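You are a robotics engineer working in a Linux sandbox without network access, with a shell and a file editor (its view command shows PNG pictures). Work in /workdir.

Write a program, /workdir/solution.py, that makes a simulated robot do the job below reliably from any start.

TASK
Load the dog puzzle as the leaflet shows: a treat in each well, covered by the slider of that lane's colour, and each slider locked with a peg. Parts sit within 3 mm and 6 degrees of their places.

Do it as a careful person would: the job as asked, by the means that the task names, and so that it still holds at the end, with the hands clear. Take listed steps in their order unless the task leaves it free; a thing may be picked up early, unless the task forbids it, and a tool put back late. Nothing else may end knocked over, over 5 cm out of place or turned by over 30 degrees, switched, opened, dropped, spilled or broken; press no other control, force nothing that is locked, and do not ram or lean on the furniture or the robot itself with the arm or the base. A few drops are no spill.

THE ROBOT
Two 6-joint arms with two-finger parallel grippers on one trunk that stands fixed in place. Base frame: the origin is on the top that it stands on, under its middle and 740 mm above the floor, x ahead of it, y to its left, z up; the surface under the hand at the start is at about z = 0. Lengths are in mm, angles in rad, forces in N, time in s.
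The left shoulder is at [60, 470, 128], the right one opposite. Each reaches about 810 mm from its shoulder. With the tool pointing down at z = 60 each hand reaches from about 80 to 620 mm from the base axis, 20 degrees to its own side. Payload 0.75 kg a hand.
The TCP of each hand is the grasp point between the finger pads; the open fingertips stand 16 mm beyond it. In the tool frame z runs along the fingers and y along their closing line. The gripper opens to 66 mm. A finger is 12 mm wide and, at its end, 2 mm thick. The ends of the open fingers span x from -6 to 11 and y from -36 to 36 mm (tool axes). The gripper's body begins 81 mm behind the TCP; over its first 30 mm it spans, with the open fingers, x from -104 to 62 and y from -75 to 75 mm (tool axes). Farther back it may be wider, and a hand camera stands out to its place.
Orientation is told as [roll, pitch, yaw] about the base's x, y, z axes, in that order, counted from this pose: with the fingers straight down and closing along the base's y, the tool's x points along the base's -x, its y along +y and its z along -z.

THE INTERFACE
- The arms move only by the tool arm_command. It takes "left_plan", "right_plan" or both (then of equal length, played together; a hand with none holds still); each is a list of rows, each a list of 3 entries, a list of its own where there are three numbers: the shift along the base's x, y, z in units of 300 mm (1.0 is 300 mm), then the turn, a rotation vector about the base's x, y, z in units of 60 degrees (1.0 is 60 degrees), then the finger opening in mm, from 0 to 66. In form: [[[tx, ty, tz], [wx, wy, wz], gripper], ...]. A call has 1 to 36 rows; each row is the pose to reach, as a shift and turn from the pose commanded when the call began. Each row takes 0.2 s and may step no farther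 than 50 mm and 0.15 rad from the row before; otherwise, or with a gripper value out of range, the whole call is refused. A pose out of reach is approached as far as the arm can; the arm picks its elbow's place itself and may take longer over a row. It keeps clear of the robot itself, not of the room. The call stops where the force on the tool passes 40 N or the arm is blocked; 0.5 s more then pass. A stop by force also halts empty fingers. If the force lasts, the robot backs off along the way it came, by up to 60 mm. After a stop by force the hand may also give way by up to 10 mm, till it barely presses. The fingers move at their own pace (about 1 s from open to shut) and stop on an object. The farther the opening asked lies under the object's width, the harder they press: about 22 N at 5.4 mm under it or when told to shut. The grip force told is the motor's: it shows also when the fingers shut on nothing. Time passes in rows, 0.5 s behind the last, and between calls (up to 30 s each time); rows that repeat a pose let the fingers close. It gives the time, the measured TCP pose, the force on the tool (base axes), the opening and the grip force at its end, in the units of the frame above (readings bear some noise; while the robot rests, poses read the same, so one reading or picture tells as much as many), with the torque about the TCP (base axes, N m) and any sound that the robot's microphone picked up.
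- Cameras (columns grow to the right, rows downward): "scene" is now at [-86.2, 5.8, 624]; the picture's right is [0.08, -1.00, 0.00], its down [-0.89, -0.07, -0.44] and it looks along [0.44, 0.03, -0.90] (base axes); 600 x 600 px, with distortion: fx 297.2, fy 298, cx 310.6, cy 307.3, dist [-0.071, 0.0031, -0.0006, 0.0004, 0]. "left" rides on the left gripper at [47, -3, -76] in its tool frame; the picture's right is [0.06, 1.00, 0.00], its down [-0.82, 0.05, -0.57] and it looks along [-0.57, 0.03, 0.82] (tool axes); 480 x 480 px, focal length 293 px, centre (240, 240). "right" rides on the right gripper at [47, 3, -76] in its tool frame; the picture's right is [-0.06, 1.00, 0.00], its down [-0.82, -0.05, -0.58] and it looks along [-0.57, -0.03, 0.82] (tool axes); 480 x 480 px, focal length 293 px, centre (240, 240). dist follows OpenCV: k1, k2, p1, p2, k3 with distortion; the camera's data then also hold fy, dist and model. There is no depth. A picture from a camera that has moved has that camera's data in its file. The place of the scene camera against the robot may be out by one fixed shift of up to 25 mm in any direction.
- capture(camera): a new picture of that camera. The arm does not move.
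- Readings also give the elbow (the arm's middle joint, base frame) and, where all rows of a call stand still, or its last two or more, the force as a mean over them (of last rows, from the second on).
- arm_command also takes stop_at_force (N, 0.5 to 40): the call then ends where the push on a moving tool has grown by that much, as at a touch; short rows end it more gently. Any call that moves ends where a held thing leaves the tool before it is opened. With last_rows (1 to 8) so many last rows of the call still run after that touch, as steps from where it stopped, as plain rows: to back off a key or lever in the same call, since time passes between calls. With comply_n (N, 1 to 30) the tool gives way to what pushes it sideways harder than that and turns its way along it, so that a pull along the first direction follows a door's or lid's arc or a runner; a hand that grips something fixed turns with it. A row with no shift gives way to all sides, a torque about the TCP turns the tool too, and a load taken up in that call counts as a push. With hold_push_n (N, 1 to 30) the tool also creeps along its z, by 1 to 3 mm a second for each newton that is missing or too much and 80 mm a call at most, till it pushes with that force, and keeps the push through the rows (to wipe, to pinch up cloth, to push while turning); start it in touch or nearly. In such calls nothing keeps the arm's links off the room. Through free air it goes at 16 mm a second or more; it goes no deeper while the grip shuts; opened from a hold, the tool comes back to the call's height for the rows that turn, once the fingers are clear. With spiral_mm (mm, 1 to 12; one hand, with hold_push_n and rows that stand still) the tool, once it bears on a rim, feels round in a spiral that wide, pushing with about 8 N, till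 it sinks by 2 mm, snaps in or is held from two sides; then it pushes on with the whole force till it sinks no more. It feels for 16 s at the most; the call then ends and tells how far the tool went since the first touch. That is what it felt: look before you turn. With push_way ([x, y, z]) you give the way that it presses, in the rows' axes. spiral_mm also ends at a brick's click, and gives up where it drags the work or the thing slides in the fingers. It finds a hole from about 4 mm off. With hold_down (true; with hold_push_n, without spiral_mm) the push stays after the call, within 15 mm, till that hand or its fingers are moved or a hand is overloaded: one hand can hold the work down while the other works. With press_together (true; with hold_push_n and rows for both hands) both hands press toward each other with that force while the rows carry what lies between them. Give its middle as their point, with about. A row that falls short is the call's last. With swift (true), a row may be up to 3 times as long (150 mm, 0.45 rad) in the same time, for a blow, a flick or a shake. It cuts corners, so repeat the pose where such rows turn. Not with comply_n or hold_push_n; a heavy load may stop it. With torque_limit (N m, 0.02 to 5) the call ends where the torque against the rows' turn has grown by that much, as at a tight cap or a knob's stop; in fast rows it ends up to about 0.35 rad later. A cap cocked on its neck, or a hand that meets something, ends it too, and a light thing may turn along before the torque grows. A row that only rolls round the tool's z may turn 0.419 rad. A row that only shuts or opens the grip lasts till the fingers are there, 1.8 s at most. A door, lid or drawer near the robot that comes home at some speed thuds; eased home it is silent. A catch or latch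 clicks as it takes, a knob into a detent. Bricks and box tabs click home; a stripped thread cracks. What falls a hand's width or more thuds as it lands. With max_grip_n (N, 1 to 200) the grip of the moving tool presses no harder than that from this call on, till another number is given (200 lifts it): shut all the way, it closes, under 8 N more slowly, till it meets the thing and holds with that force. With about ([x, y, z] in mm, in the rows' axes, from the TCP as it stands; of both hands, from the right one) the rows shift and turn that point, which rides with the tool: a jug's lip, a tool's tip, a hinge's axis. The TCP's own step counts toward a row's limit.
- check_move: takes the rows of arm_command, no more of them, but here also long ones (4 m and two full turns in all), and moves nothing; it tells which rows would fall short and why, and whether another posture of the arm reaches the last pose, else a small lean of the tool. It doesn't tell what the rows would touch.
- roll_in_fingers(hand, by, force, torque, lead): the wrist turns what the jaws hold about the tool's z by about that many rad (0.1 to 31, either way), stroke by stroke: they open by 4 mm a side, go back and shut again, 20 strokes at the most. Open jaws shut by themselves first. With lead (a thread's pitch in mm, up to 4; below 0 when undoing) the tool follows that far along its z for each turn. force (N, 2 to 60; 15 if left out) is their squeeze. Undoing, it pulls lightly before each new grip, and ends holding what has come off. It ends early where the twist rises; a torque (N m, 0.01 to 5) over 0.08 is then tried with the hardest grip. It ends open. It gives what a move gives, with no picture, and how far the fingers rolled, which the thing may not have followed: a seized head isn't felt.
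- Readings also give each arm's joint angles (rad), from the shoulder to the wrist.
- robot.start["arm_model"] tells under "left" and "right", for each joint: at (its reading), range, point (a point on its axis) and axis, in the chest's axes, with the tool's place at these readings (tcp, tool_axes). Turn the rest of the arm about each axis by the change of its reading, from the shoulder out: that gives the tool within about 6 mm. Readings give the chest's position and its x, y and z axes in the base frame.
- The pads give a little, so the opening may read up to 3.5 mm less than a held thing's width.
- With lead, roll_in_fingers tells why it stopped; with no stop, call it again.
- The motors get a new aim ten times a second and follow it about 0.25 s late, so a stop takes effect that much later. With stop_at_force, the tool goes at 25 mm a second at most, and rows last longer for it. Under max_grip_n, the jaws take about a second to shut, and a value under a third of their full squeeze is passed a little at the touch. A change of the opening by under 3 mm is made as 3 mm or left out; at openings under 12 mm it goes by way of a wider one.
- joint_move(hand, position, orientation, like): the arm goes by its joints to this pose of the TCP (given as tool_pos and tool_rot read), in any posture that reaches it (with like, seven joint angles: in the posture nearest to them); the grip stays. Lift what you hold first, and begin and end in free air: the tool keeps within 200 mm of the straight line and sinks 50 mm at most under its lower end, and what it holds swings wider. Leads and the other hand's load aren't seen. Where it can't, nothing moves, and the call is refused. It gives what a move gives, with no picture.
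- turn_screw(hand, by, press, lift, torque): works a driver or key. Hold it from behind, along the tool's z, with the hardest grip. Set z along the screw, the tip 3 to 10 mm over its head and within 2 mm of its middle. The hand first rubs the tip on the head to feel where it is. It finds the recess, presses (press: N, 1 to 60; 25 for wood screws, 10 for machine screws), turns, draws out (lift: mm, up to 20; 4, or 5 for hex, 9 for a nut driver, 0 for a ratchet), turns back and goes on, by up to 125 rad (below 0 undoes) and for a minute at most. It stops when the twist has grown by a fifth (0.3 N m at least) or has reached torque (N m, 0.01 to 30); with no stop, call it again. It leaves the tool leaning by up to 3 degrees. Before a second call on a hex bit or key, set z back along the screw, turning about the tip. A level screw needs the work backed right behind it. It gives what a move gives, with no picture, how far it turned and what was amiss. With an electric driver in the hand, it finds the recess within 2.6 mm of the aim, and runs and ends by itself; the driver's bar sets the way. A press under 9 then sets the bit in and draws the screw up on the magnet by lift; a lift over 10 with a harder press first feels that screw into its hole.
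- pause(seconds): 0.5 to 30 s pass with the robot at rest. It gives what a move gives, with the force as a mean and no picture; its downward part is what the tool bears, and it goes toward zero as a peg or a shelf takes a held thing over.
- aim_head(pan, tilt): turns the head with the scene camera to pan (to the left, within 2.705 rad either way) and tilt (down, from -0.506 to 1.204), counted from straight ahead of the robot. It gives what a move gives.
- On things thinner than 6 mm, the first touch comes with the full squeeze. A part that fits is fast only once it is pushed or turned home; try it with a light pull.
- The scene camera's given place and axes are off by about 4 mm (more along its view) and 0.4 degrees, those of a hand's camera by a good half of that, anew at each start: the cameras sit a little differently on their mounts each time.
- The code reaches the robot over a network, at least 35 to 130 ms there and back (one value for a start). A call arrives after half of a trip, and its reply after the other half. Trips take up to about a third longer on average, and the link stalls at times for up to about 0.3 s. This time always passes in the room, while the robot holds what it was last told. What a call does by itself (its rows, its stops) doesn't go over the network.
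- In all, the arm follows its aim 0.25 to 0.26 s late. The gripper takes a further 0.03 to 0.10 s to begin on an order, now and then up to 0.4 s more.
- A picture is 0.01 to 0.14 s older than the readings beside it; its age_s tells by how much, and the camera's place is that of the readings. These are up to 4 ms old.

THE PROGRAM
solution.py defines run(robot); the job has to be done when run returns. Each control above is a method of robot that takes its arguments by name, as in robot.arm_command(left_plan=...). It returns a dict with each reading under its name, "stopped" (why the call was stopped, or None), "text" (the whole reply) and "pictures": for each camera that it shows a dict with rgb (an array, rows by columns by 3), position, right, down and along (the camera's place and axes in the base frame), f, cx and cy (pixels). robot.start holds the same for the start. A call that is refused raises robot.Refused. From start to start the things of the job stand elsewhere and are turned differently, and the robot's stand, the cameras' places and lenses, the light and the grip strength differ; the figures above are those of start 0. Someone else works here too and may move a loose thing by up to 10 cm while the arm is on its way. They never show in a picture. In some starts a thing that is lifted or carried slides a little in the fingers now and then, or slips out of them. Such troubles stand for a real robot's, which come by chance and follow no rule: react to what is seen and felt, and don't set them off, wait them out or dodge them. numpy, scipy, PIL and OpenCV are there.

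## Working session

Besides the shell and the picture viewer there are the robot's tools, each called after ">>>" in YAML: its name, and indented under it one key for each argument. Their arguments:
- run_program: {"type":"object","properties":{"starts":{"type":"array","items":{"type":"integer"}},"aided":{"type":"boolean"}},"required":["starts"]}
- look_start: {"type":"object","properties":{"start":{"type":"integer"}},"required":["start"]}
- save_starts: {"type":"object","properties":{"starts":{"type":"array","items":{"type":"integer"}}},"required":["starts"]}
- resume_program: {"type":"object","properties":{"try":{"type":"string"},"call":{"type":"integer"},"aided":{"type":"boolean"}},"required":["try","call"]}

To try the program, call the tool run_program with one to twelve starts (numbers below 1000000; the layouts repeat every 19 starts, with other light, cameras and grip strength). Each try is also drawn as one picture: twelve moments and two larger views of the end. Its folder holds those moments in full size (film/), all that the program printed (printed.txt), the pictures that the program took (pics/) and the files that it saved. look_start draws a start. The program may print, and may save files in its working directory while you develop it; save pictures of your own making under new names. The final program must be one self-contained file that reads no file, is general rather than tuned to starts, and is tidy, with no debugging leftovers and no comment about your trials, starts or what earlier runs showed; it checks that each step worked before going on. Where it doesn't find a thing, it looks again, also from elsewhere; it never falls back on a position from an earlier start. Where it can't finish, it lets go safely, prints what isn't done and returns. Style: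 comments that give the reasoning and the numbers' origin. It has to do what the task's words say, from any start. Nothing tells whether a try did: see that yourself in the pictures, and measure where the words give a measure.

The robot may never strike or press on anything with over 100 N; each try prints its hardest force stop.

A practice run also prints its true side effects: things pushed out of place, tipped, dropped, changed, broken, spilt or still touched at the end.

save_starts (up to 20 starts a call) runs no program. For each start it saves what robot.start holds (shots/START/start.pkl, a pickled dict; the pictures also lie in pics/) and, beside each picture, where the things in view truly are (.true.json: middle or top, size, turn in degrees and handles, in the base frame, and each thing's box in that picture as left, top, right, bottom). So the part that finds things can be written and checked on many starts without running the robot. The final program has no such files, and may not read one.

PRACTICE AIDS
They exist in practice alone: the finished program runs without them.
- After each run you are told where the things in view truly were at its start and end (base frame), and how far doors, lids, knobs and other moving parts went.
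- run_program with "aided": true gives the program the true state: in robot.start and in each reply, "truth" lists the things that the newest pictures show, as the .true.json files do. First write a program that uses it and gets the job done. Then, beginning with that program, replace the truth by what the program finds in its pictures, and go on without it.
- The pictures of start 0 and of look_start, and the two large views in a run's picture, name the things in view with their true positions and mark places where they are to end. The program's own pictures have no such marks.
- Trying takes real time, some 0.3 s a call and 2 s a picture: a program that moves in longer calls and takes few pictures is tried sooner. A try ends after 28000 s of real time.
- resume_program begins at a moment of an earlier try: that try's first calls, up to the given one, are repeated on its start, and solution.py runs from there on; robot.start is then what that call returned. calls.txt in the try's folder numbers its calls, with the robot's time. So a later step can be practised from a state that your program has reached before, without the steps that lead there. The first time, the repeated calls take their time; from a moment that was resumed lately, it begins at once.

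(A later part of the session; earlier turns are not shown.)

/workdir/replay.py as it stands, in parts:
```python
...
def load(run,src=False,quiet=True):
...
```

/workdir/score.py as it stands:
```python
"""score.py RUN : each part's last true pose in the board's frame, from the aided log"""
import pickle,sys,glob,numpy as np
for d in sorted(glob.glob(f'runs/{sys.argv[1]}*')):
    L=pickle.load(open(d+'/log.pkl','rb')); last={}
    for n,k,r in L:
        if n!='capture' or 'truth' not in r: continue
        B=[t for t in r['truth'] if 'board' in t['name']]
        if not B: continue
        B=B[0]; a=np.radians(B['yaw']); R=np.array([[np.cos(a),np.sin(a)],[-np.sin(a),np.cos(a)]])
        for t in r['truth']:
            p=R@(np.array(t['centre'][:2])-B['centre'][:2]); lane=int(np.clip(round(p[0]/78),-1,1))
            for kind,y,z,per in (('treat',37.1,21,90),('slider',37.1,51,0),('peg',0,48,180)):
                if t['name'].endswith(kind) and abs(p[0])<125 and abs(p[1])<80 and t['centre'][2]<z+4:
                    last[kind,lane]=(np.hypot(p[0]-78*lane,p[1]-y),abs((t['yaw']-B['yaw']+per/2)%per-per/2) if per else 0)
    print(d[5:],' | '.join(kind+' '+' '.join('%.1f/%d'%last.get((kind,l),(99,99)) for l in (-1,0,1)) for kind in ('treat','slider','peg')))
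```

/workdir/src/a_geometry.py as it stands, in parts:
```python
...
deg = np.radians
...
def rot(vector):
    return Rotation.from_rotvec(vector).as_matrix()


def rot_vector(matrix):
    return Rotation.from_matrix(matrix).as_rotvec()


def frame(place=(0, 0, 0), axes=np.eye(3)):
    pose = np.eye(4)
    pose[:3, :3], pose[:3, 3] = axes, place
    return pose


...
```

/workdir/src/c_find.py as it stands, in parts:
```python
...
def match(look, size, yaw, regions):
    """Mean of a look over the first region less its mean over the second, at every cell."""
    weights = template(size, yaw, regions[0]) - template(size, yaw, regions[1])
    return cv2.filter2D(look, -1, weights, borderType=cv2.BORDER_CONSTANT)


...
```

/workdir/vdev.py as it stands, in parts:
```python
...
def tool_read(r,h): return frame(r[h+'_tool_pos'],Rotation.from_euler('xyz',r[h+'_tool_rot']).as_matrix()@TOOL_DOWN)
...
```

>>> run_program:
  starts: [1,5,8,0,4,7]
  aided: true

```text
start 1: the program ran to its end; ended at 883 s after 760 calls; force stops 0; side effects: none; picture: runs/018_start1/film.png
truly, at the start (base frame, mm): dog puzzle board middle [225.0, -24.0, 24.0], turned -2.0 degrees; liver treat middle [150.0, 236.0, 13.0], turned -76.0 degrees; red slider middle [348.0, -407.0, 17.0], turned -78.0 degrees; bone peg middle [353.0, 244.0, 41.0], turned -14.0 degrees; liver treat middle [178.0, 183.0, 13.0], turned -56.0 degrees; yellow slider middle [310.0, -179.0, 17.0], turned -23.0 degrees; bone peg middle [337.0, 180.0, 41.0], turned -14.0 degrees; liver treat middle [207.0, 131.0, 13.0], turned -36.0 degrees; blue slider middle [306.0, -300.0, 17.0], turned 60.0 degrees; bone peg middle [322.0, 117.0, 41.0], turned -14.0 degrees; peg block middle [337.0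, 180.0, 11.0], turned -104.0 degrees; leaflet middle [594.0, -10.0, 133.0], turned -97.0 degrees; treat dish middle [178.0, 183.0, 5.0], turned -61.0 degrees; potted coleus middle [650.0, -569.0, 136.0], turned -90.0 degrees
truly, at the end (base frame, mm): dog puzzle board middle [225.0, -24.0, 24.0], turned -2.0 degrees; red slider middle [147.0, 17.0, 51.0], turned -63.0 degrees; bone peg middle [303.0, -28.0, 48.0], turned -2.0 degrees; yellow slider middle [227.0, 14.0, 51.0], turned -49.0 degrees; bone peg middle [147.0, -21.0, 48.0], turned -2.0 degrees; blue slider middle [303.0, 11.0, 51.0], turned 97.0 degrees; bone peg middle [225.0, -25.0, 48.0], turned -2.0 degrees; peg block middle [337.0, 181.0, 11.0], turned -104.0 degrees; treat dish middle [178.0, 183.0, 5.0], turned -61.0 degrees; potted coleus middle [650.0, -569.0, 136.0], turned -90.0 degrees
38 FAULTS 0 {'treat': ['table', 'board', 'back'], 'slider': ['back', 'stop_mid', 'table'], 'peg': ['back', 'head', None]}
56 FAULT treat table
62 treat for the blue lane: (injected) the thing left the tool
142 FAULT treat board
148 treat for the yellow lane: (injected) the thing left the tool
248 FAULT treat back
258 treat for the red lane: (injected) put it back
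350 FAULT slider back
359 slider for the blue lane: (injected) put it back
460 FAULT slider stop_mid
460 slider for the yellow lane: (injected) stop midway
508 FAULT slider table
514 slider for the red lane: (injected) the thing left the tool
590 FAULT peg back
600 peg for the blue lane: (injected) put it back
760 The puzzle is loaded.

start 5: the program ran to its end; ended at 831 s after 710 calls; force stops 0; side effects: none; picture: runs/018_start5/film.png
truly, at the start (base frame, mm): dog puzzle board middle [235.0, 27.0, 24.0], turned -38.0 degrees; liver treat middle [245.0, 363.0, 13.0], turned -135.0 degrees; red slider middle [379.0, -360.0, 17.0], turned -166.0 degrees; bone peg middle [352.0, 345.0, 41.0], turned 9.0 degrees; liver treat middle [216.0, 310.0, 13.0], turned -115.0 degrees; yellow slider middle [325.0, -214.0, 17.0], turned -116.0 degrees; bone peg middle [362.0, 281.0, 41.0], turned 9.0 degrees; liver treat middle [186.0, 258.0, 13.0], turned -95.0 degrees; blue slider middle [210.0, -211.0, 17.0], turned 159.0 degrees; bone peg middle [372.0, 217.0, 41.0], turned 9.0 degrees; peg block middle [362.0, 281.0, 11.0], turned -81.0 degrees; leaflet middle [561.0, 73.0, 133.0], turned -99.0 degrees; treat dish middle [216.0, 310.0, 5.0], turned -120.0 degrees
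truly, at the end (base frame, mm): dog puzzle board middle [235.0, 27.0, 24.0], turned -38.0 degrees; red slider middle [199.0, 104.0, 51.0], turned -155.0 degrees; bone peg middle [296.0, -22.0, 48.0], turned -38.0 degrees; yellow slider middle [259.0, 56.0, 51.0], turned -95.0 degrees; bone peg middle [235.0, 26.0, 48.0], turned -38.0 degrees; blue slider middle [321.0, 7.0, 51.0], turned 169.0 degrees; bone peg middle [174.0, 75.0, 48.0], turned -38.0 degrees; treat dish middle [216.0, 310.0, 5.0], turned -120.0 degrees; peg block middle [362.0, 281.0, 11.0], turned -81.0 degrees; potted coleus middle [600.0, -469.0, 136.0], turned -90.0 degrees
38 FAULTS 0 {'treat': ['table', 'board', 'back'], 'slider': ['back', 'stop_mid', 'table'], 'peg': ['back', 'head', None]}
55 FAULT treat table
61 treat for the blue lane: (injected) the thing left the tool
145 FAULT treat board
151 treat for the yellow lane: (injected) the thing left the tool
228 FAULT treat back
236 treat for the red lane: (injected) put it back
311 FAULT slider back
319 slider for the blue lane: (injected) put it back
418 FAULT slider stop_mid
418 slider for the yellow lane: (injected) stop midway
460 FAULT slider table
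466 slider for the red lane: (injected) the thing left the tool
546 FAULT peg back
554 peg for the blue lane: (injected) put it back
710 The puzzle is loaded.

start 8: the program ran to its end; ended at 906 s after 768 calls; force stops 0; side effects: none; picture: runs/018_start8/film.png
truly, at the start (base frame, mm): dog puzzle board middle [245.0, 58.0, 24.0], turned -100.0 degrees; liver treat middle [296.0, 382.0, 13.0], turned -139.0 degrees; red slider middle [214.0, -304.0, 17.0], turned 85.0 degrees; bone peg middle [457.0, 355.0, 41.0], turned -1.0 degrees; liver treat middle [262.0, 332.0, 13.0], turned -119.0 degrees; yellow slider middle [378.0, -128.0, 17.0], turned 12.0 degrees; bone peg middle [456.0, 290.0, 41.0], turned -1.0 degrees; liver treat middle [228.0, 282.0, 13.0], turned -99.0 degrees; blue slider middle [164.0, -164.0, 17.0], turned -139.0 degrees; bone peg middle [455.0, 225.0, 41.0], turned -1.0 degrees; treat dish middle [262.0, 332.0, 5.0], turned -124.0 degrees; peg block middle [456.0, 290.0, 11.0], turned -91.0 degrees; leaflet middle [632.0, -23.0, 133.0], turned -92.0 degrees
truly, at the end (base frame, mm): dog puzzle board middle [245.0, 58.0, 24.0], turned -100.0 degrees; red slider middle [297.0, 129.0, 51.0], turned 160.0 degrees; bone peg middle [230.0, -18.0, 48.0], turned -100.0 degrees; yellow slider middle [282.0, 50.0, 51.0], turned 16.0 degrees; bone peg middle [259.0, 135.0, 48.0], turned -100.0 degrees; blue slider middle [268.0, -26.0, 51.0], turned -173.0 degrees; bone peg middle [245.0, 59.0, 48.0], turned -100.0 degrees; treat dish middle [262.0, 332.0, 5.0], turned -124.0 degrees; peg block middle [456.0, 290.0, 11.0], turned -91.0 degrees; potted coleus middle [650.0, -469.0, 136.0], turned -90.0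 degrees
39 FAULTS 0 {'treat': ['table', 'board', 'back'], 'slider': ['back', 'stop_mid', 'table'], 'peg': ['back', 'head', None]}
60 FAULT treat table
66 treat for the blue lane: (injected) the thing left the tool
151 FAULT treat board
157 treat for the yellow lane: (injected) the thing left the tool
237 FAULT treat back
245 treat for the red lane: (injected) put it back
334 FAULT slider back
343 slider for the blue lane: (injected) put it back
443 FAULT slider stop_mid
443 slider for the yellow lane: (injected) stop midway
529 FAULT slider table
535 slider for the red lane: (injected) the thing left the tool
611 FAULT peg back
620 peg for the blue lane: (injected) put it back
768 The puzzle is loaded.

start 0: the program ran to its end; ended at 3231 s after 2885 calls; force stops 0; side effects: none; picture: runs/018_start0/film.png
truly, at the start (base frame, mm): dog puzzle board middle [226.0, -19.0, 24.0], turned 166.0 degrees; liver treat middle [59.0, 287.0, 13.0], turned -76.0 degrees; red slider middle [337.0, -312.0, 17.0], turned -132.0 degrees; bone peg middle [278.0, 326.0, 41.0], turned -14.0 degrees; liver treat middle [88.0, 235.0, 13.0], turned -56.0 degrees; yellow slider middle [378.0, -218.0, 17.0], turned 100.0 degrees; bone peg middle [263.0, 263.0, 41.0], turned -14.0 degrees; liver treat middle [117.0, 182.0, 13.0], turned -36.0 degrees; blue slider middle [191.0, -258.0, 17.0], turned -20.0 degrees; bone peg middle [248.0, 200.0, 41.0], turned -14.0 degrees; peg block middle [263.0, 263.0, 11.0], turned -104.0 degrees; leaflet middle [541.0, -6.0, 133.0], turned -90.0 degrees; treat dish middle [88.0, 235.0, 5.0], turned -61.0 degrees
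truly, at the end (base frame, mm): dog puzzle board middle [225.0, -22.0, 24.0], turned 165.0 degrees; red slider middle [291.0, -77.0, 51.0], turned -166.0 degrees; bone peg middle [213.0, 314.0, 8.0], turned 153.0 degrees; yellow slider middle [214.0, -59.0, 51.0], turned 83.0 degrees; bone peg middle [225.0, -23.0, 48.0], turned -14.0 degrees; blue slider middle [141.0, -40.0, 51.0], turned -22.0 degrees; bone peg middle [309.0, 203.0, 8.0], turned -172.0 degrees; peg block middle [264.0, 257.0, 11.0], turned -103.0 degrees; potted coleus middle [550.0, -569.0, 136.0], turned -90.0 degrees; treat dish middle [88.0, 235.0, 5.0], turned -61.0 degrees
38 FAULTS 1 {'treat': ['home', 'hands', 'high'], 'slider': ['home', 'stop_early', 'hands'], 'peg': ['hands', 'back', None]}
58 FAULT treat home
65 treat for the red lane: (injected) the thing left the tool
75 The treat for the red lane lies 2.0 mm and 9 degrees off its place; the fingers cannot reach it down there.
161 FAULT treat high
166 treat for the blue lane: (injected) the thing left the tool
219 treat for the blue lane: the fingers closed to 0.0 mm on the treat
270 treat for the blue lane: the fingers closed to 0.0 mm on the treat
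396 FAULT slider home
402 slider for the red lane: (injected) the thing left the tool
513 FAULT slider stop_early
513 slider for the yellow lane: (injected) stop early
596 slider for the blue lane: the left arm was stopped: it fell short
598 slider for the blue lane: the left arm was stopped: it fell short
600 slider for the blue lane: the left arm was stopped: it fell short
602 slider for the blue lane: the left arm was stopped: it fell short
604 slider for the blue lane: the left arm was stopped: it fell short
963 peg for the red lane: the peg would not go in
1239 peg for the red lane: the peg would not go in
1510 peg for the red lane: the peg would not go in
1784 peg for the red lane: the peg would not go in
2056 peg for the red lane: the peg would not go in
2318 peg for the red lane: the peg would not go in
2551 peg for the yellow lane: the peg would not go in
2759 FAULT peg back
2771 peg for the blue lane: (injected) put it back
2875 peg for the blue lane: the right arm was stopped: it fell short
2877 peg for the blue lane: the right arm was stopped: it fell short
2879 peg for the blue lane: the right arm was stopped: it fell short
2881 peg for the blue lane: the right arm was stopped: it fell short
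2883 peg for the blue lane: the right arm was stopped: it fell short
2885 Not in place: peg for the red lane, peg for the blue lane

start 4: the program ran to its end; ended at 867 s after 689 calls; force stops 0; side effects: none; picture: runs/018_start4/film.png
truly, at the start (base frame, mm): dog puzzle board middle [241.0, 104.0, 24.0], turned -140.0 degrees; liver treat middle [276.0, 464.0, 13.0], turned -100.0 degrees; red slider middle [438.0, -288.0, 17.0], turned -54.0 degrees; bone peg middle [425.0, 461.0, 41.0], turned 11.0 degrees; liver treat middle [281.0, 404.0, 13.0], turned -80.0 degrees; yellow slider middle [406.0, -93.0, 17.0], turned -19.0 degrees; bone peg middle [437.0, 397.0, 41.0], turned 11.0 degrees; liver treat middle [286.0, 344.0, 13.0], turned -60.0 degrees; blue slider middle [231.0, -128.0, 17.0], turned 109.0 degrees; bone peg middle [450.0, 333.0, 41.0], turned 11.0 degrees; treat dish middle [281.0, 404.0, 5.0], turned -85.0 degrees; peg block middle [437.0, 397.0, 11.0], turned -79.0 degrees; leaflet middle [610.0, 50.0, 133.0], turned -94.0 degrees
truly, at the end (base frame, mm): dog puzzle board middle [241.0, 104.0, 24.0], turned -140.0 degrees; liver treat middle [276.0, 464.0, 13.0], turned -100.0 degrees; red slider middle [326.0, 125.0, 51.0], turned -37.0 degrees; bone peg middle [301.0, 154.0, 48.0], turned -140.0 degrees; yellow slider middle [406.0, -93.0, 17.0], turned -19.0 degrees; bone peg middle [435.0, 397.0, 41.0], turned 12.0 degrees; blue slider middle [205.0, 25.0, 51.0], turned 32.0 degrees; bone peg middle [180.0, 55.0, 48.0], turned -141.0 degrees; treat dish middle [281.0, 404.0, 5.0], turned -85.0 degrees; peg block middle [435.0, 397.0, 11.0], turned -78.0 degrees; potted coleus middle [650.0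, -419.0, 136.0], turned -90.0 degrees
41 FAULTS 1 {'treat': ['home', 'hands', 'high'], 'slider': ['home', 'stop_early', 'hands'], 'peg': ['hands', 'back', None]}
57 FAULT treat home
63 treat for the blue lane: (injected) the thing left the tool
72 The treat for the blue lane lies 6.5 mm and 3 degrees off its place; the fingers cannot reach it down there.
97 treat for the yellow lane: the left arm was stopped: it fell short
99 treat for the yellow lane: the left arm was stopped: it fell short
101 treat for the yellow lane: the left arm was stopped: it fell short
103 treat for the yellow lane: the left arm was stopped: it fell short
105 treat for the yellow lane: the left arm was stopped: it fell short
107 treat for the yellow lane: the left arm was stopped: it fell short
109 treat for the red lane: the left arm was stopped: it fell short
111 treat for the red lane: the left arm was stopped: it fell short
113 treat for the red lane: the left arm was stopped: it fell short
115 treat for the red lane: the left arm was stopped: it fell short
177 treat for the red lane: the fingers closed to 0.0 mm on the treat
307 FAULT slider home
313 slider for the blue lane: (injected) the thing left the tool
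458 FAULT slider stop_early
458 slider for the red lane: (injected) stop early
601 FAULT peg back
615 peg for the red lane: (injected) put it back
689 Not in place: treat for the yellow lane, slider for the yellow lane, peg for the yellow lane

start 7: the program ran to its end; ended at 891 s after 709 calls; force stops 0; side effects: none; picture: runs/018_start7/film.png
truly, at the start (base frame, mm): dog puzzle board middle [300.0, 55.0, 24.0], turned -173.0 degrees; liver treat middle [195.0, 367.0, 13.0], turned -77.0 degrees; red slider middle [416.0, -255.0, 17.0], turned 31.0 degrees; bone peg middle [397.0, 361.0, 41.0], turned -14.0 degrees; liver treat middle [223.0, 314.0, 13.0], turned -57.0 degrees; yellow slider middle [391.0, -111.0, 17.0], turned -116.0 degrees; bone peg middle [381.0, 298.0, 41.0], turned -14.0 degrees; liver treat middle [251.0, 261.0, 13.0], turned -37.0 degrees; blue slider middle [123.0, -107.0, 17.0], turned 45.0 degrees; bone peg middle [366.0, 235.0, 41.0], turned -14.0 degrees; leaflet middle [583.0, 94.0, 133.0], turned -85.0 degrees; peg block middle [381.0, 298.0, 11.0], turned -104.0 degrees; treat dish middle [223.0, 314.0, 5.0], turned -62.0 degrees
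truly, at the end (base frame, mm): dog puzzle board middle [300.0, 55.0, 24.0], turned -173.0 degrees; red slider middle [382.0, 28.0, 51.0], turned 112.0 degrees; bone peg middle [300.0, 55.0, 48.0], turned 8.0 degrees; yellow slider middle [305.0, 17.0, 51.0], turned -126.0 degrees; bone peg middle [223.0, 45.0, 48.0], turned 7.0 degrees; blue slider middle [227.0, 7.0, 51.0], turned 30.0 degrees; bone peg middle [378.0, 65.0, 48.0], turned 8.0 degrees; treat dish middle [223.0, 314.0, 5.0], turned -62.0 degrees; peg block middle [380.0, 298.0, 11.0], turned -103.0 degrees; potted coleus middle [650.0, -469.0, 136.0], turned -90.0 degrees
38 FAULTS 1 {'treat': ['home', 'hands', 'high'], 'slider': ['home', 'stop_early', 'hands'], 'peg': ['hands', 'back', None]}
54 FAULT treat home
60 treat for the blue lane: (injected) the thing left the tool
71 The treat for the blue lane lies 4.9 mm and 5 degrees off its place; the fingers cannot reach it down there.
105 treat for the yellow lane: the fingers closed to 12.5 mm on the treat
189 FAULT treat high
194 treat for the red lane: (injected) the thing left the tool
263 FAULT slider home
269 slider for the blue lane: (injected) the thing left the tool
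369 FAULT slider stop_early
369 slider for the yellow lane: (injected) stop early
594 FAULT peg back
602 peg for the yellow lane: (injected) put it back
709 The puzzle is loaded.
```

```bash
cd /workdir && cat tr.py mv.py | head -40; python3 - <<'E'
import pickle,numpy as np
np.set_printoptions(suppress=True,precision=2,linewidth=170)
L=pickle.load(open('/workdir/runs/018_start4/log.pkl','rb'))
for i in range(84,122):
    n,k,r=L[i]
    if n=='arm_command':
        side='left' if 'left_plan' in k else 'right'
        rows=k[side+'_plan']
        print(i,side,len(rows),np.array(rows[-1][0])*300,np.array(rows[-1][1])*60,'->',np.array(r[side+'_tool_pos']),np.array(r[side+'_joint angles']),r['stopped'])
    else: print(i,n,k)
print(L[97][2]['text'][:900])
E
```

```text
import pickle,sys,glob,numpy as np
from vdev import tool_read,yaw_of
L=pickle.load(open(glob.glob(f'runs/{sys.argv[1]}*')[0]+'/log.pkl','rb')); name=sys.argv[2]; a,b=map(int,sys.argv[3].split(':'))
last=None; w=None
for i,(n,k,r) in enumerate(L):
    if n=='arm_command': h='left' if 'left_plan' in k else 'right'; w=(r[h+'_grip_width'],round(np.degrees(yaw_of(tool_read(r,h)))%180,1),r[h+'_tool_pos'][2])
    if a<=i<=b and n=='capture' and k['camera']!='scene':
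        T=[t for t in r['truth'] if name in t['name']]
        P=r['pictures'][k['camera']]['position']
        if T: t=min(T,key=lambda t:np.linalg.norm(np.subtract(t['centre'],P))); print(i,w,t['centre'],t['yaw'],t['tilt'])
"""mv.py RUN a:b : the moves of a replay, with their end errors"""
from replay import *
np.set_printoptions(suppress=True,precision=1,linewidth=200)
D=load(sys.argv[1],bool(os.environ.get('SRC'))); a,b=map(int,sys.argv[2].split(':')); G=D['G']
for m in D['moves']:
    if a<=m['i']<=b:
        e=(m['pose']-m['goal'])[:3,3]
        print(m['i'],m['side'][0],'/'.join(m['by']),m['n'],'z %.0f'%m['goal'][2,3],'err',e,'want',(m['wanted']-m['q0'])*1e3,'miss',(m['wanted']-m['q'])*1e3,'lag',(m['c']-m['q']-m['sag'])*1e3,'x',m['extra']*1e3)
84 capture {'camera': 'scene'}
85 left 9 [  19.23 -277.16  -33.66] [  0.59   1.01 -48.29] -> [294.6 189.1 209.6] [0.85 0.03 0.   1.6  0.05 1.52 0.04] None
86 pause {'seconds': 0.5}
87 capture {'camera': 'left'}
88 left 6 [-203.99   55.41   -0.48] [ -0.37   0.15 -29.69] -> [ 91.3 238.6 211.2] [ 1.39 -0.42  0.    2.04  0.05  1.51  0.06] None
89 left 1 [ 3.22 -0.35 -4.52] [ 1.11 -0.14 -0.21] -> [ 93.6 240.3 209.6] [ 1.38 -0.41  0.    2.04  0.05  1.52  0.04] None
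90 pause {'seconds': 0.5}
91 capture {'camera': 'left'}
92 left 14 [-44.91 230.91  -1.91] [ 2.76 -1.05 24.91] -> [ 51.8 470.8 207.9] [ 1.66 -1.26  0.    2.38  0.05  2.04  0.79] None
93 left 7 [-5.04 -4.52  3.8 ] [ 0.02  0.23 -0.03] -> [ 48.5 469.6 207.9] [ 2.17 -1.24  0.    2.38  0.05  2.01  1.3 ] None
94 pause {'seconds': 0.5}
95 capture {'camera': 'left'}
96 left 1 [ 0.35 -1.77 -0.13] [-0.25  0.18  0.24] -> [ 47.2 468.4 207.9] [ 2.23 -1.23  0.    2.38  0.05  2.    1.35] None
97 left 14 [148.68  -7.85  17.89] [-3.5  -2.38 32.68] -> [ 52.2 460.4 208.6] [ 1.94 -1.24  0.    2.37  0.02  1.99  1.08] None
98 left 1 [-0.55 -1.12  0.03] [-0.33  0.14 -0.05] -> [ 52.2 460.3 208.9] [ 1.92 -1.25  0.    2.37  0.02  1.98  1.06] None
99 left 14 [166.17  -1.31  23.57] [-1.45 -1.6  36.47] -> [ 53.5 459.6 209.5] [ 1.89 -1.25  0.    2.37  0.02  1.98  1.04] None
100 left 1 [-0.42 -1.18  0.04] [-0.34  0.11 -0.05] -> [ 53.1 458.5 209.5] [ 1.86 -1.25  0.    2.37  0.02  1.98  1.01] None
101 left 14 [165.02  -0.94  22.86] [-0.66 -1.52 36.13] -> [ 54.2 457.3 209.7] [ 1.82 -1.25  0.    2.37  0.01  1.97  0.97] None
102 left 1 [-0.41 -1.19  0.06] [-0.35  0.11 -0.05] -> [ 54.1 456.2 210. ] [ 1.82 -1.25  0.    2.37  0.01  1.97  0.97] None
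103 left 14 [172.72   1.55  23.85] [-0.02 -1.15 37.75] -> [ 55.1 454.6 210.3] [ 1.8  -1.25  0.    2.37  0.01  1.96  0.95] None
104 left 1 [-0.43 -1.2   0.08] [-0.35  0.11 -0.06] -> [ 55.2 453.5 210.3] [ 1.79 -1.25  0.    2.37  0.01  1.96  0.94] None
105 left 14 [172.14   3.61  23.35] [ 0.68 -0.86 37.47] -> [ 55.2 453.3 210.5] [ 1.79 -1.25  0.    2.37  0.01  1.96  0.94] None
106 left 1 [-0.4  -1.22  0.09] [-0.35  0.1  -0.06] -> [ 55.3 451.8 211. ] [ 1.79 -1.25  0.    2.37  0.    1.95  0.94] None
107 left 14 [171.99   4.42  23.35] [ 1.04 -0.87 37.48] -> [ 56.6 450.9 211.4] [ 1.77 -1.25  0.    2.37 -0.    1.95  0.93] None
108 left 1 [-0.3  -1.25  0.1 ] [-0.36  0.07 -0.06] -> [ 57.1 449.2 211.7] [ 1.71 -1.25  0.    2.37  0.    1.94  0.87] None
109 left 14 [189.74   8.76  24.91] [ 1.72  0.18 41.47] -> [ 57.3 447.3 211.9] [ 1.69 -1.25  0.    2.37  0.    1.93  0.85] None
110 left 1 [-0.41 -1.25  0.13] [-0.36  0.1  -0.06] -> [ 58.3 446.5 212.2] [ 1.64 -1.25  0.    2.37  0.    1.93  0.81] None
111 left 14 [189.35  11.89  24.49] [ 2.76  0.67 41.06] -> [ 58.6 446.1 212.4] [ 1.65 -1.25  0.    2.37 -0.    1.93  0.81] None
112 left 1 [-0.2  -1.28  0.13] [-0.37  0.05 -0.06] -> [ 58.5 444.7 212.7] [ 1.65 -1.25  0.    2.37 -0.    1.92  0.81] None
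113 left 14 [187.89  12.87  24.08] [ 2.95  0.97 41.18] -> [ 58.9 444.4 212.9] [ 1.64 -1.25  0.    2.36 -0.    1.92  0.81] None
114 left 1 [-0.21 -1.29  0.15] [-0.37  0.05 -0.06] -> [ 58.7 442.9 213.1] [ 1.63 -1.25  0.    2.36 -0.    1.91  0.8 ] None
115 left 14 [177.72  12.5   22.53] [ 3.39  0.54 38.67] -> [ 61.  441.1 213.8] [ 1.55 -1.25  0.    2.36 -0.    1.9   0.72] None
116 left 1 [-0.2  -1.31  0.17] [-0.38  0.04 -0.06] -> [ 60.5 440.4 213.5] [ 1.52 -1.25  0.    2.36  0.01  1.9   0.7 ] None
117 left 14 [196.72  18.93  24.07] [ 4.18  2.46 43.12] -> [254.2 456.9 235.5] [ 0.02 -0.56  0.    2.06  0.05  1.63 -0.06] None
118 left 2 [26.43  3.24  3.18] [-0.58  1.16  6.1 ] -> [281.1 460.2 239.3] [-0.01 -0.45  0.    1.97  0.06  1.62  0.02] None
119 aim_head {'pan': 0.0, 'tilt': 1.1}
120 capture {'camera': 'scene'}
121 left 11 [  39.7  -343.57 -126.21] [  0.36  -0.12 -50.25] -> [321.  120.  112.5] [0.91 0.31 0.   1.54 0.05 1.29 0.05] None
time: 142.5
left_tool_pos: [52.2, 460.4, 208.6]
left_tool_rot: [-0.026, 0.007, -0.867]
left_contact_force: [-0.8, -0.6, -3.3]
left_torque: [0.0, -0.09, 0.06]
left_grip_width: 36.0
left_grasp_force: 0.0
left_joint angles: [1.937, -1.241, 0.0, 2.374, 0.021, 1.988, 1.077]
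left_elbow: [155.0, 717.0, 281.9]
left hand out of reach, approached as far as the arm can: row 1 (row 1: the arm can't take that pose from this posture; short by 3.0 mm and 0.017 rad)
right_tool_pos: [276.7, -471.2, 243.1]
right_tool_rot: [0.011, 0.019, 0.023]
right_contact_force: [-0.8, 0.1, -1.0]
right_torque: [-0.02, 0.01, 0.01]
right_grip_width: 66.0
right_grasp_force: 0.1
right_joint angles: [-0.014, -0.456, 0.0, 1.962, 0.01, 1.656, -0.037]
right_elbow: [-18.2, -469.1, 424.0]
left joints allow a turn about the tool's z of: [4.363, -2.618]
chest position: [0.0, -0.0, 128.0]
chest axes: [[1.0, 0.0, 0.0], [0.0, 1.0, 0.0
```

```bash
cd /workdir && awk '$1>=590 && $1<=1000' runs/018_start0/trace.txt | cut -c1-130 | head -70; python3 score.py 018
```

```text
596 slider for the blue lane: the left arm was stopped: it fell short
598 slider for the blue lane: the left arm was stopped: it fell short
600 slider for the blue lane: the left arm was stopped: it fell short
602 slider for the blue lane: the left arm was stopped: it fell short
604 slider for the blue lane: the left arm was stopped: it fell short
612    check slider in the blue lane: none
658    close slider share 0.95 [ 192. -261.    0.] [ 192.55 -260.93   -0.24]
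658  slider for the blue lane right cost 0.3 [ 192.55 -260.93   -0.24] rest None
672    held slider 0.94 0.30 [-0.04  0.05 -0.77] [-0.01  0.29  0.  ]
677    held slider 1.00 0.30 [ 0.02 -0.18  0.33] [-0.2   0.01 -0.  ]
683    held slider 0.99 0.30 [ 0.13 -0.1   0.05] [-0.13 -0.12 -0.  ]
689    lower slider short -0.1 tip [-0.87  0.68  5.2 ]
690    lower slider short 1.2 tip [-0.43  1.11  1.08]
695    check slider in the blue lane share 0.35 [ -0.87 -66.22   0.47] [ 0.05  0.03 -0.  ]
698    check slider in the blue lane share 0.25 [ -0.78 -38.45   0.68] [-0.    0.05 -0.  ]
701    check slider in the blue lane share 0.57 [-1.66  0.12  0.2 ] [ 0.   -0.01  0.  ]
705    check slider in the blue lane share 0.34 [-1.74  0.22  0.05] [ 0.01  0.   -0.  ]
724    close peg share 0.98 [248.28 194.93   5.  ] [251.04 196.51   5.25]
724  peg for the red lane left cost 0.8 [251.04 196.51   5.25] rest None
749    held peg 1.00 0.30 [ 0.05 -0.03 -0.1 ] [ 0.11 -0.17 -0.  ]
760    held peg 0.95 0.30 [ 0.04 -0.03 -0.1 ] [ 0.04 -0.06 -0.  ]
770    held peg 0.98 0.30 [ 0.11  0.   -0.1 ] [ 0.01 -0.   -0.  ]
780    lower peg short 15.2 tip [ 3.6  -4.99 33.84]
793    held peg 1.00 0.30 [ 0.14  0.02 -0.08] [-0.05  0.15  0.  ]
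803    held peg 1.00 0.30 [ 0.09 -0.   -0.1 ] [ 0.   -0.01 -0.  ]
813    lower peg short 20.2 tip [ 4.44 -6.43 38.86]
826    held peg 1.00 0.30 [ 0.15  0.01 -0.07] [-0.02  0.17  0.  ]
836    held peg 1.00 0.30 [ 0.09  0.01 -0.1 ] [-0.   -0.01 -0.  ]
846    lower peg short 16.8 tip [ 4.24 -6.56 35.45]
865    held peg 1.00 0.30 [ 0.14  0.01 -0.07] [-0.02  0.18  0.  ]
875    held peg 1.00 0.30 [ 0.08  0.   -0.09] [-0.01 -0.02 -0.  ]
885    lower peg short 21.8 tip [ 6.08 -6.75 40.47]
904    held peg 1.00 0.30 [ 0.14  0.01 -0.06] [-0.01  0.18  0.  ]
914    held peg 1.00 0.30 [ 0.06 -0.01 -0.09] [ 0.01 -0.05 -0.  ]
924    lower peg short 18.5 tip [ 5.78 -5.69 37.07]
943    held peg 1.00 0.30 [ 0.11  0.01 -0.06] [-0.01  0.15  0.  ]
953    held peg 1.00 0.30 [ 0.06 -0.01 -0.08] [-0.   -0.01 -0.  ]
963    lower peg short 16.0 tip [ 4.5  -6.46 34.57]
963 peg for the red lane: the peg would not go in
984    lower peg short 1.0 tip [-2.07  0.96 13.62]
986    lower peg short 5.0 tip [ 0.19 -1.75 11.31]
996    close peg share 0.97 [250.43 196.6    5.41] [250.81 195.88   5.68]
996  peg for the red lane left cost 0.8 [250.81 195.88   5.68] rest None
018_start0 treat 2.0/5 0.4/1 0.4/1 | slider 1.1/0 1.8/0 2.5/0 | peg 99.0/99 1.0/1 99.0/99
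018_start1 treat 0.9/0 0.3/10 1.4/1 | slider 1.8/0 1.2/0 1.4/0 | peg 0.3/0 1.0/0 1.3/0
018_start4 treat 0.8/1 99.0/99 6.8/5 | slider 1.6/0 99.0/99 0.5/0 | peg 0.3/0 99.0/99 1.7/1
018_start5 treat 0.7/1 0.3/0 2.2/0 | slider 2.6/0 1.2/0 2.1/0 | peg 0.5/0 1.0/0 1.1/0
018_start7 treat 1.7/0 1.5/1 4.1/5 | slider 0.3/0 1.3/0 1.7/0 | peg 0.8/1 0.0/1 0.6/0
018_start8 treat 1.0/0 0.7/0 1.0/1 | slider 2.0/0 1.6/0 0.7/0 | peg 0.5/0 1.0/0 1.7/0
```

```bash
cd /workdir && python3 - <<'E'
import pickle,numpy as np,re
np.set_printoptions(suppress=True,precision=2,linewidth=170)
for s in (0,4,7,1,5,8):
    L=pickle.load(open(f'/workdir/runs/018_start{s}/log.pkl','rb'))
    out=[]
    for i,(n,k,r) in enumerate(L):
        if n=='arm_command':
            for l in r['text'].splitlines():
                if not re.match(r'(time|left_|right_|chest|head|(left|right) joints allow)',l): out.append((i,l[:210]))
    print(s,len(out))
    for o in out[:7]: print('  ',o)
    print('  ',[o[0] for o in out][:80])
E
python3 mv.py 018_start0/ 740:780 | cut -c1-200 | tail -32
```

```text
0 14
   (586, "left hand out of reach, approached as far as the arm can: row 6 (row 6: the arm can't take that pose from this posture; short by 7.0 mm and 0.035 rad)")
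   (596, "left hand out of reach, approached as far as the arm can: row 1 (row 1: the arm can't take that pose from this posture; short by 18.0 mm and 0.087 rad)")
   (598, "left hand out of reach, approached as far as the arm can: row 1 (row 1: the arm can't take that pose from this posture; short by 14.0 mm and 0.087 rad)")
   (600, "left hand out of reach, approached as far as the arm can: row 1 (row 1: the arm can't take that pose from this posture; short by 13.0 mm and 0.087 rad)")
   (602, "left hand out of reach, approached as far as the arm can: row 1 (row 1: the arm can't take that pose from this posture; short by 13.0 mm and 0.087 rad)")
   (604, "left hand out of reach, approached as far as the arm can: row 1 (row 1: the arm can't take that pose from this posture; short by 14.0 mm and 0.087 rad)")
   (628, "left hand out of reach, approached as far as the arm can: row 6 (row 6: the arm can't take that pose from this posture; short by 7.0 mm and 0.035 rad)")
   [586, 596, 598, 600, 602, 604, 628, 2828, 2865, 2875, 2877, 2879, 2881, 2883]
4 10
   (97, "left hand out of reach, approached as far as the arm can: row 1 (row 1: the arm can't take that pose from this posture; short by 3.0 mm and 0.017 rad)")
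   (99, "left hand out of reach, approached as far as the arm can: row 1 (row 1: the arm can't take that pose from this posture; short by 19.0 mm and 0.07 rad)")
   (101, "left hand out of reach, approached as far as the arm can: row 1 (row 1: the arm can't take that pose from this posture; short by 19.0 mm and 0.07 rad)")
   (103, "left hand out of reach, approached as far as the arm can: row 1 (row 1: the arm can't take that pose from this posture; short by 20.0 mm and 0.07 rad)")
   (105, "left hand out of reach, approached as far as the arm can: row 1 (row 1: the arm can't take that pose from this posture; short by 22.0 mm and 0.07 rad)")
   (107, "left hand out of reach, approached as far as the arm can: row 1 (row 1: the arm can't take that pose from this posture; short by 20.0 mm and 0.07 rad)")
   (109, "left hand out of reach, approached as far as the arm can: row 1 (row 1: the arm can't take that pose from this posture; short by 22.0 mm and 0.07 rad)")
   [97, 99, 101, 103, 105, 107, 109, 111, 113, 115]
7 0
   []
1 0
   []
5 0
   []
8 0
   []
replay ends at 72 (arm_command)
```

```bash
cd /workdir && cat > cmdchk.py <<'E'
"""cmdchk.py RUN side a:b : command (summed rows) against the read pose"""
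import sys
from vdev import *
run,side=sys.argv[1:3]; a,b=map(int,sys.argv[3].split(':'))
L=pickle.load(open(f'/workdir/runs/{run}/log.pkl','rb'))
cmd=tool_read(L[0][2],side)
for i,(n,k,r) in enumerate(L):
    if n=='arm_command' and side+'_plan' in k:
        row=k[side+'_plan'][-1]
        cmd=frame(cmd[:3,3]+300*np.array(row[0]),rot(np.array(row[1])*deg(60))@cmd[:3,:3])
        p=tool_read(r,side)
        if a<=i<=b: print(i,len(k[side+'_plan']),'row',np.array(row[0])*300,'pos',p[:3,3],'cmd-read',(cmd-p)[:3,3],np.degrees(rot_vector(cmd[:3,:3]@p[:3,:3].T)),'q',np.array(r[side+'_joint angles'])[[0,1,3,5,6]], r[side+'_grip_width'])
E
python3 cmdchk.py 018_start0 left 740:780 | cut -c1-190 | tail -24;  python3 cmdchk.py 018_start7 left 78:106 | cut -c1-190; awk '$1>=70 && $1<=130' runs/018_start7/trace.txt;  awk '$1>=160 && $1<=290' runs/018_start0/trace.txt
```

```text
753 3 row [-1.56 -0.73  0.01] pos [309.2 -46.3 168.8] cmd-read [920.28  54.1   91.66] [  15.11  -21.59 -147.69] q [1.17 0.85 0.43 1.76 0.87] 14.1
754 2 row [-2.49  2.37  9.64] pos [305.8 -44.5 168.1] cmd-read [921.19  54.68 102.  ] [  14.94  -21.68 -147.78] q [1.17 0.84 0.45 1.76 0.88] 14.1
755 2 row [  1.16  -2.78 -33.71] pos [306.8 -45.7 151.1] cmd-read [921.35  53.09  85.29] [  13.36  -16.36 -148.74] q [1.17 0.86 0.48 1.74 0.88] 14.1
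756 2 row [-1.04  1.01  3.08] pos [305.  -45.1 144.8] cmd-read [922.11  53.5   94.67] [  13.07  -15.6  -148.49] q [1.17 0.86 0.5  1.73 0.89] 13.7
757 2 row [ 0.85  0.43 -0.14] pos [304.6 -45.9 143.4] cmd-read [923.36  54.73  95.94] [  12.58  -15.98 -148.61] q [1.17 0.86 0.5  1.72 0.9 ] 13.7
758 2 row [1.44 0.64 0.13] pos [305.  -44.5 141.3] cmd-read [924.4   53.97  98.17] [  12.87  -15.69 -148.75] q [1.17 0.85 0.53 1.71 0.9 ] 13.7
761 4 row [ -0.84  -3.74 -22.01] pos [306.6 -46.7 116.5] cmd-read [921.96  52.43 100.96] [  12.66  -14.52 -148.89] q [1.17 0.86 0.59 1.65 0.9 ] 13.7
762 2 row [-0.13 -0.31  2.47] pos [306.7 -47.2 114.8] cmd-read [921.74  52.62 105.13] [  12.82  -15.58 -148.76] q [1.17 0.85 0.61 1.63 0.9 ] 13.7
763 1 row [-0.16 -0.07  0.78] pos [306.7 -47.2 115.1] cmd-read [921.57  52.55 105.61] [  12.87  -15.83 -148.71] q [1.17 0.85 0.61 1.63 0.9 ] 13.7
764 2 row [-0.16 -0.08  0.03] pos [307.2 -48.1 121.9] cmd-read [920.92  53.37  98.84] [  13.54  -16.2  -148.87] q [1.17 0.85 0.58 1.65 0.9 ] 13.7
765 2 row [-0.4  -0.18 -0.03] pos [306.1 -47.9 117. ] cmd-read [921.62  53.   103.71] [  13.19  -15.84 -149.01] q [1.18 0.85 0.6  1.64 0.9 ] 13.7
766 2 row [ 1.56  0.75 -0.09] pos [306.  -48.2 118.2] cmd-read [923.28  54.04 102.42] [  13.05  -16.   -148.57] q [1.18 0.85 0.6  1.64 0.89] 13.7
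767 2 row [ 0.12  0.06 -0.02] pos [306.  -48.  118.7] cmd-read [923.4   53.91 101.9 ] [  13.02  -15.99 -148.49] q [1.18 0.85 0.6  1.64 0.9 ] 13.7
768 2 row [ 0.18  0.09 -0.01] pos [306.2 -48.  121.2] cmd-read [923.38  53.99  99.39] [  12.72  -16.37 -148.96] q [1.17 0.85 0.59 1.65 0.9 ] 13.7
771 4 row [-1.38 -0.14 -4.88] pos [306.9 -47.2 115.8] cmd-read [921.3   53.05  99.91] [  12.57  -14.96 -149.03] q [1.17 0.86 0.6  1.64 0.9 ] 13.7
772 3 row [-0.26 -0.36  3.28] pos [306.5 -47.6 115.5] cmd-read [921.44  53.09 103.48] [  13.13  -15.88 -148.92] q [1.17 0.86 0.6  1.64 0.9 ] 13.7
773 3 row [-0.14 -0.07  0.02] pos [306.2 -47.9 114.2] cmd-read [921.6   53.32 104.8 ] [  13.25  -15.89 -148.98] q [1.18 0.85 0.61 1.63 0.9 ] 13.7
774 3 row [ 0.01 -0.    0.01] pos [306.2 -47.5 115. ] cmd-read [921.61  52.92 104.02] [  13.43  -15.73 -148.92] q [1.18 0.85 0.61 1.63 0.9 ] 13.7
775 3 row [-0.45 -0.16 -0.14] pos [306.1 -47.4 115.4] cmd-read [921.26  52.65 103.48] [  13.17  -16.08 -148.68] q [1.18 0.85 0.62 1.62 0.9 ] 13.7
776 3 row [ 0.06  0.03 -0.  ] pos [306.5 -48.7 123.6] cmd-read [920.93  53.98  95.28] [  13.71  -16.7  -148.89] q [1.18 0.85 0.59 1.64 0.9 ] 13.7
777 4 row [ 1.21  0.57 -0.01] pos [305.5 -48.  119. ] cmd-read [923.14  53.85  99.86] [  13.1   -16.29 -148.4 ] q [1.18 0.85 0.61 1.63 0.9 ] 13.7
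778 3 row [1.4  0.61 0.13] pos [306.3 -47.6 116. ] cmd-read [923.75  54.06 103.  ] [  13.6   -16.08 -148.31] q [1.18 0.85 0.62 1.62 0.9 ] 13.7
779 11 row [-1.4  -0.47 -9.58] pos [305.1 -47.7 108.7] cmd-read [923.55  53.7  100.72] [  12.3   -15.   -148.72] q [1.18 0.85 0.64 1.61 0.9 ] 13.7
780 7 row [ 0.02 -0.01  0.07] pos [306.  -47.8 111.4] cmd-read [922.67  53.78  98.09] [  12.63  -14.83 -148.77] q [1.18 0.85 0.62 1.62 0.9 ] 13.7
80 3 row [-91.8  -23.13   8.18] pos [211.3 -14.9 109.8] cmd-read [ 0.67 -3.07 13.11] [-1.56 -1.29  0.3 ] q [ 1.28  0.54  1.18  1.4  -0.29] 36.0
83 2 row [ 7.86 16.16 -1.02] pos [218.9   1.2 110.6] cmd-read [ 0.93 -3.02 11.29] [-1.46 -0.87 -0.14] q [ 1.22  0.46  1.31  1.29 -0.31] 36.0
84 1 row [ -1.1   -0.27 -36.83] pos [218.4  -0.   88.4] cmd-read [ 0.33 -2.08 -3.34] [-0.16 -0.64 -0.09] q [ 1.22  0.48  1.35  1.24 -0.33] 36.0
87 4 row [ -1.05  -0.47 -36.13] pos [218.   -2.3  61.8] cmd-read [ -0.32  -0.26 -12.87] [ 0.92 -0.32 -0.17] q [ 1.22  0.51  1.41  1.14 -0.34] 36.3
88 2 row [ 2.31  1.98 -5.24] pos [218.2  -2.6  61.6] cmd-read [  1.79   2.02 -17.9 ] [ 1.62 -0.45  0.05] q [ 1.22  0.51  1.41  1.14 -0.34] 36.5
89 2 row [-0.78  0.72 -2.86] pos [218.3  -2.8  61.7] cmd-read [  0.91   2.94 -20.86] [ 2.29 -0.36  0.19] q [ 1.22  0.5   1.41  1.13 -0.34] 36.5
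90 2 row [-1.53  1.79 -0.47] pos [218.1  -2.7  61.6] cmd-read [ -0.42   4.62 -21.23] [ 2.76 -0.34 -0.39] q [ 1.22  0.5   1.41  1.13 -0.33] 36.3
91 2 row [ 0.07  0.61 -0.49] pos [218.2  -2.7  61.6] cmd-read [ -0.45   5.23 -21.72] [ 2.99 -0.44 -0.67] q [ 1.22  0.5   1.41  1.13 -0.34] 36.5
92 2 row [ 0.04  0.58 -0.3 ] pos [218.1  -2.7  61.6] cmd-read [ -0.3    5.8  -22.02] [ 3.13 -0.41 -0.66] q [ 1.22  0.5   1.42  1.13 -0.34] 36.3
93 2 row [ 0.09  0.56 -0.22] pos [218.1  -2.8  61.7] cmd-read [ -0.22   6.47 -22.34] [ 3.27 -0.44 -0.72] q [ 1.22  0.5   1.42  1.13 -0.34] 36.3
94 2 row [ 0.29  0.49 -0.13] pos [218.   -2.8  61.7] cmd-read [  0.17   6.96 -22.47] [ 3.39 -0.49 -0.75] q [ 1.22  0.5   1.42  1.13 -0.34] 36.3
97 2 row [ 0.13 -5.87 10.52] pos [217.9  -2.4  61.8] cmd-read [  0.41   0.69 -12.05] [ 1.66 -0.46 -0.41] q [ 1.22  0.5   1.42  1.13 -0.34] 36.1
98 2 row [ 0.46  2.44 -6.18] pos [218.1  -2.5  61.4] cmd-read [  0.66   3.22 -17.82] [ 2.13 -0.59 -0.33] q [ 1.22  0.51  1.41  1.14 -0.34] 36.3
99 2 row [-0.38 -0.99 -2.19] pos [218.4  -3.2  61.5] cmd-read [ -0.02   2.94 -20.12] [ 2.25 -0.7   0.11] q [ 1.22  0.51  1.41  1.13 -0.35] 36.7
100 2 row [-0.08  0.89 -1.02] pos [218.5  -3.   61.5] cmd-read [ -0.2    3.63 -21.13] [ 2.5  -0.79 -0.23] q [ 1.22  0.51  1.41  1.13 -0.34] 36.5
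101 2 row [-0.1   0.77 -0.73] pos [218.4  -3.   61.6] cmd-read [ -0.2    4.4  -21.96] [ 2.73 -0.78 -0.33] q [ 1.22  0.51  1.41  1.13 -0.34] 36.5
102 2 row [-0.67  1.95 -0.38] pos [218.2  -3.   61.6] cmd-read [ -0.68   6.35 -22.35] [ 3.27 -0.69 -0.84] q [ 1.22  0.51  1.41  1.13 -0.34] 36.3
103 2 row [-0.18  0.14 -0.01] pos [218.2  -3.1  61.6] cmd-read [ -0.86   6.59 -22.36] [ 3.2  -0.68 -0.94] q [ 1.22  0.51  1.41  1.13 -0.34] 36.3
104 2 row [ 0.37 -1.11  0.06] pos [218.2  -3.2  61.8] cmd-read [ -0.49   5.57 -22.5 ] [ 2.87 -0.43 -0.66] q [ 1.22  0.51  1.41  1.13 -0.34] 36.5
105 3 row [0. 0. 0.] pos [208.2  -5.8  62.6] cmd-read [  9.51   8.17 -23.3 ] [ 2.82 -0.74  0.4 ] q [ 1.24  0.5   1.41  1.13 -0.34] 12.5
106 3 row [0. 0. 0.] pos [212.4  -5.4  62.3] cmd-read [  5.31   7.77 -23.  ] [ 2.93 -0.66 -0.12] q [ 1.23  0.5   1.41  1.13 -0.34] 21.1
71    check treat in the blue lane share 0.29 [4.65 1.48 0.02] [ 0.01 -0.   -5.11]
71 The treat for the blue lane lies 4.9 mm and 5 degrees off its place; the fingers cannot reach it down there.
79    check treat in the yellow lane: none
82    close treat share 0.66 [210.   -6.   34.3] [214.07   7.49  26.59]
82  treat for the yellow lane left cost 0.1 [214.07   7.49  26.59] rest None
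105 treat for the yellow lane: the fingers closed to 12.5 mm on the treat
114    check treat in the yellow lane: none
130    close treat share 0.87 [243. 261.   4.] [244.59 260.22   3.93]
130  treat for the yellow lane left cost 0.0 [244.59 260.22   3.93] rest None
161    held treat 0.97 0.30 [0.05 0.03 0.12] [-0.   -0.23  0.  ]
161 FAULT treat high
166 treat for the blue lane: (injected) the thing left the tool
175    check treat in the blue lane: none
178    close treat share 0.51 [192.   57.   34.3] [186.81  47.99  35.58]
183    close treat share 0.50 [252.   48.   41.5] [256.17  51.49  38.53]
186    close treat share 0.46 [225.   45.   34.3] [224.95  41.16  37.74]
193    close treat share 0.57 [150.   72.   41.5] [148.55  64.63  41.6 ]
200    close treat share 0.54 [291.  -54.   34.3] [287.1  -59.09  31.41]
207    close treat share 0.63 [270.   -9.   41.5] [268.18 -14.69  50.02]
207  treat for the blue lane right cost 0.0 [268.18 -14.69  50.02] rest None
219 treat for the blue lane: the fingers closed to 0.0 mm on the treat
226    check treat in the blue lane: none
229    close treat share 0.49 [192.   57.   34.3] [186.76  48.16  35.3 ]
233    close treat share 0.47 [222.   42.   34.3] [224.35  38.09  39.65]
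236    close treat share 0.53 [252.   48.   41.5] [253.3   52.97  38.09]
243    close treat share 0.53 [150.   72.   41.5] [147.59  64.83  41.87]
251    close treat share 0.50 [291.  -54.   34.3] [286.5  -58.57  29.94]
254    close treat share 0.48 [186.   27.   34.3] [183.79  35.1   31.15]
261    close treat share 0.66 [114.    3.   41.5] [114.87   9.52  41.91]
261  treat for the blue lane left cost 0.1 [114.87   9.52  41.91] rest None
270 treat for the blue lane: the fingers closed to 0.0 mm on the treat
278    check treat in the blue lane: none
281    close treat share 0.51 [192.   57.   34.3] [186.75  48.08  35.02]
284    close treat share 0.51 [228.   51.   34.3] [226.2   42.81  36.71]
```

```bash
cd /workdir && for s in 1 5 8; do echo == $s; awk '$1>=55 && $1<=185' runs/018_start$s/trace.txt | grep -E "close|FAULT|check|injected"; done; echo == 0;  awk '$1>=284 && $1<=380' runs/018_start0/trace.txt | grep -E "close|FAULT|check|injected"; echo == 4; awk '$1>=115 && $1<=270' runs/018_start4/trace.txt | grep -E "close|FAULT|check|closed"; grep -h "close treat" runs/01[237]_*/trace.txt | awk '{print $5}' | sort -n | head -8 | tr '\n' ' '
```

```text
== 1
56 FAULT treat table
62 treat for the blue lane: (injected) the thing left the tool
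72    check treat in the blue lane: none
79    close treat share 0.88 [177. 183.   4.] [178.29 183.88   4.  ]
114    check treat in the blue lane share 0.34 [-2.    0.69  0.13] [-0.01  0.   -0.22]
122    check treat in the yellow lane: none
129    close treat share 0.80 [204. 129.   4.] [206.98 131.27   3.95]
142 FAULT treat board
148 treat for the yellow lane: (injected) the thing left the tool
159    check treat in the yellow lane: none
166    close treat share 0.80 [255. 219.   4.] [258.7  222.42   3.62]
== 5
55 FAULT treat table
61 treat for the blue lane: (injected) the thing left the tool
72    check treat in the blue lane: none
78    close treat share 1.00 [213. 309.   4.] [211.82 308.51   3.85]
119    check treat in the blue lane share 0.34 [ 1.07 -0.57 -0.27] [-0.    0.02  4.57]
127    check treat in the yellow lane: none
133    close treat share 1.00 [240. 360.   4.] [240.98 361.52   3.81]
145 FAULT treat board
151 treat for the yellow lane: (injected) the thing left the tool
162    check treat in the yellow lane: none
169    close treat share 0.93 [276. 195.   4.] [278.62 197.63   3.65]
== 8
60 FAULT treat table
66 treat for the blue lane: (injected) the thing left the tool
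75    check treat in the blue lane: none
80    close treat share 1.00 [258. 333.   4.] [256.59 332.65   3.91]
123    check treat in the blue lane share 0.54 [-0.25 -1.2  -0.16] [ 0.   -0.   -1.28]
131    check treat in the yellow lane: none
137    close treat share 1.00 [291. 384.   4.] [290.16 381.86   3.98]
151 FAULT treat board
157 treat for the yellow lane: (injected) the thing left the tool
168    check treat in the yellow lane: none
175    close treat share 0.95 [ 99. 165.   4.] [100.97 166.72   3.6 ]
== 0
284    close treat share 0.51 [228.   51.   34.3] [226.2   42.81  36.71]
291    close treat share 0.41 [225.  -21.   34.3] [210.91 -11.1   43.09]
299    close treat share 0.38 [255.   48.   41.5] [263.97  38.2   43.13]
302    close treat share 0.58 [279.  -99.   34.3] [288.71 -82.64  34.09]
309    close treat share 0.53 [150.   72.   41.5] [147.88  64.63  42.15]
316    close treat share 0.38 [ 309.  -105.    34.3] [301.48 -88.17  34.71]
319    close treat share 0.42 [294.  -51.   34.3] [286.3  -58.19  29.36]
328    close treat share 0.69 [258.  69.   4.] [256.16  64.78   3.89]
377    check treat in the blue lane share 0.45 [ 0.46 -0.33  0.06] [-0.01  0.   -1.25]
== 4
125    check treat in the red lane: none
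131    close treat share 0.36 [177.   54.   34.3] [165.21  41.52  40.43]
138    close treat share 0.32 [237.  105.   34.3] [239.41  91.4   36.96]
141    close treat share 0.37 [297.  153.   34.3] [299.91 140.63  35.22]
144    close treat share 0.51 [354.  114.   34.3] [342.1  128.91  36.09]
151    close treat share 0.66 [216.    0.   34.3] [203.    13.76  34.76]
177 treat for the red lane: the fingers closed to 0.0 mm on the treat
184    check treat in the red lane: none
190    close treat share 0.35 [177.   54.   34.3] [165.07  41.17  40.88]
197    close treat share 0.39 [237.  105.   34.3] [239.58  91.54  36.86]
200    close treat share 0.50 [348.  117.   34.3] [336.02 110.09  36.42]
223    close treat share 0.00 [ 477. -372.    4.] [ 477. -372.    4.]
226    close treat share 0.32 [ 456. -291.    4.] [ 442.89 -302.54    4.  ]
229    close treat share 0.35 [ 420. -300.    4.] [ 438.19 -303.5     4.19]
238    close treat share 1.00 [285. 405.   4.] [282.72 405.61   4.08]
0.84 0.87 0.89 0.95 0.97 0.97 1.00 1.00 
```

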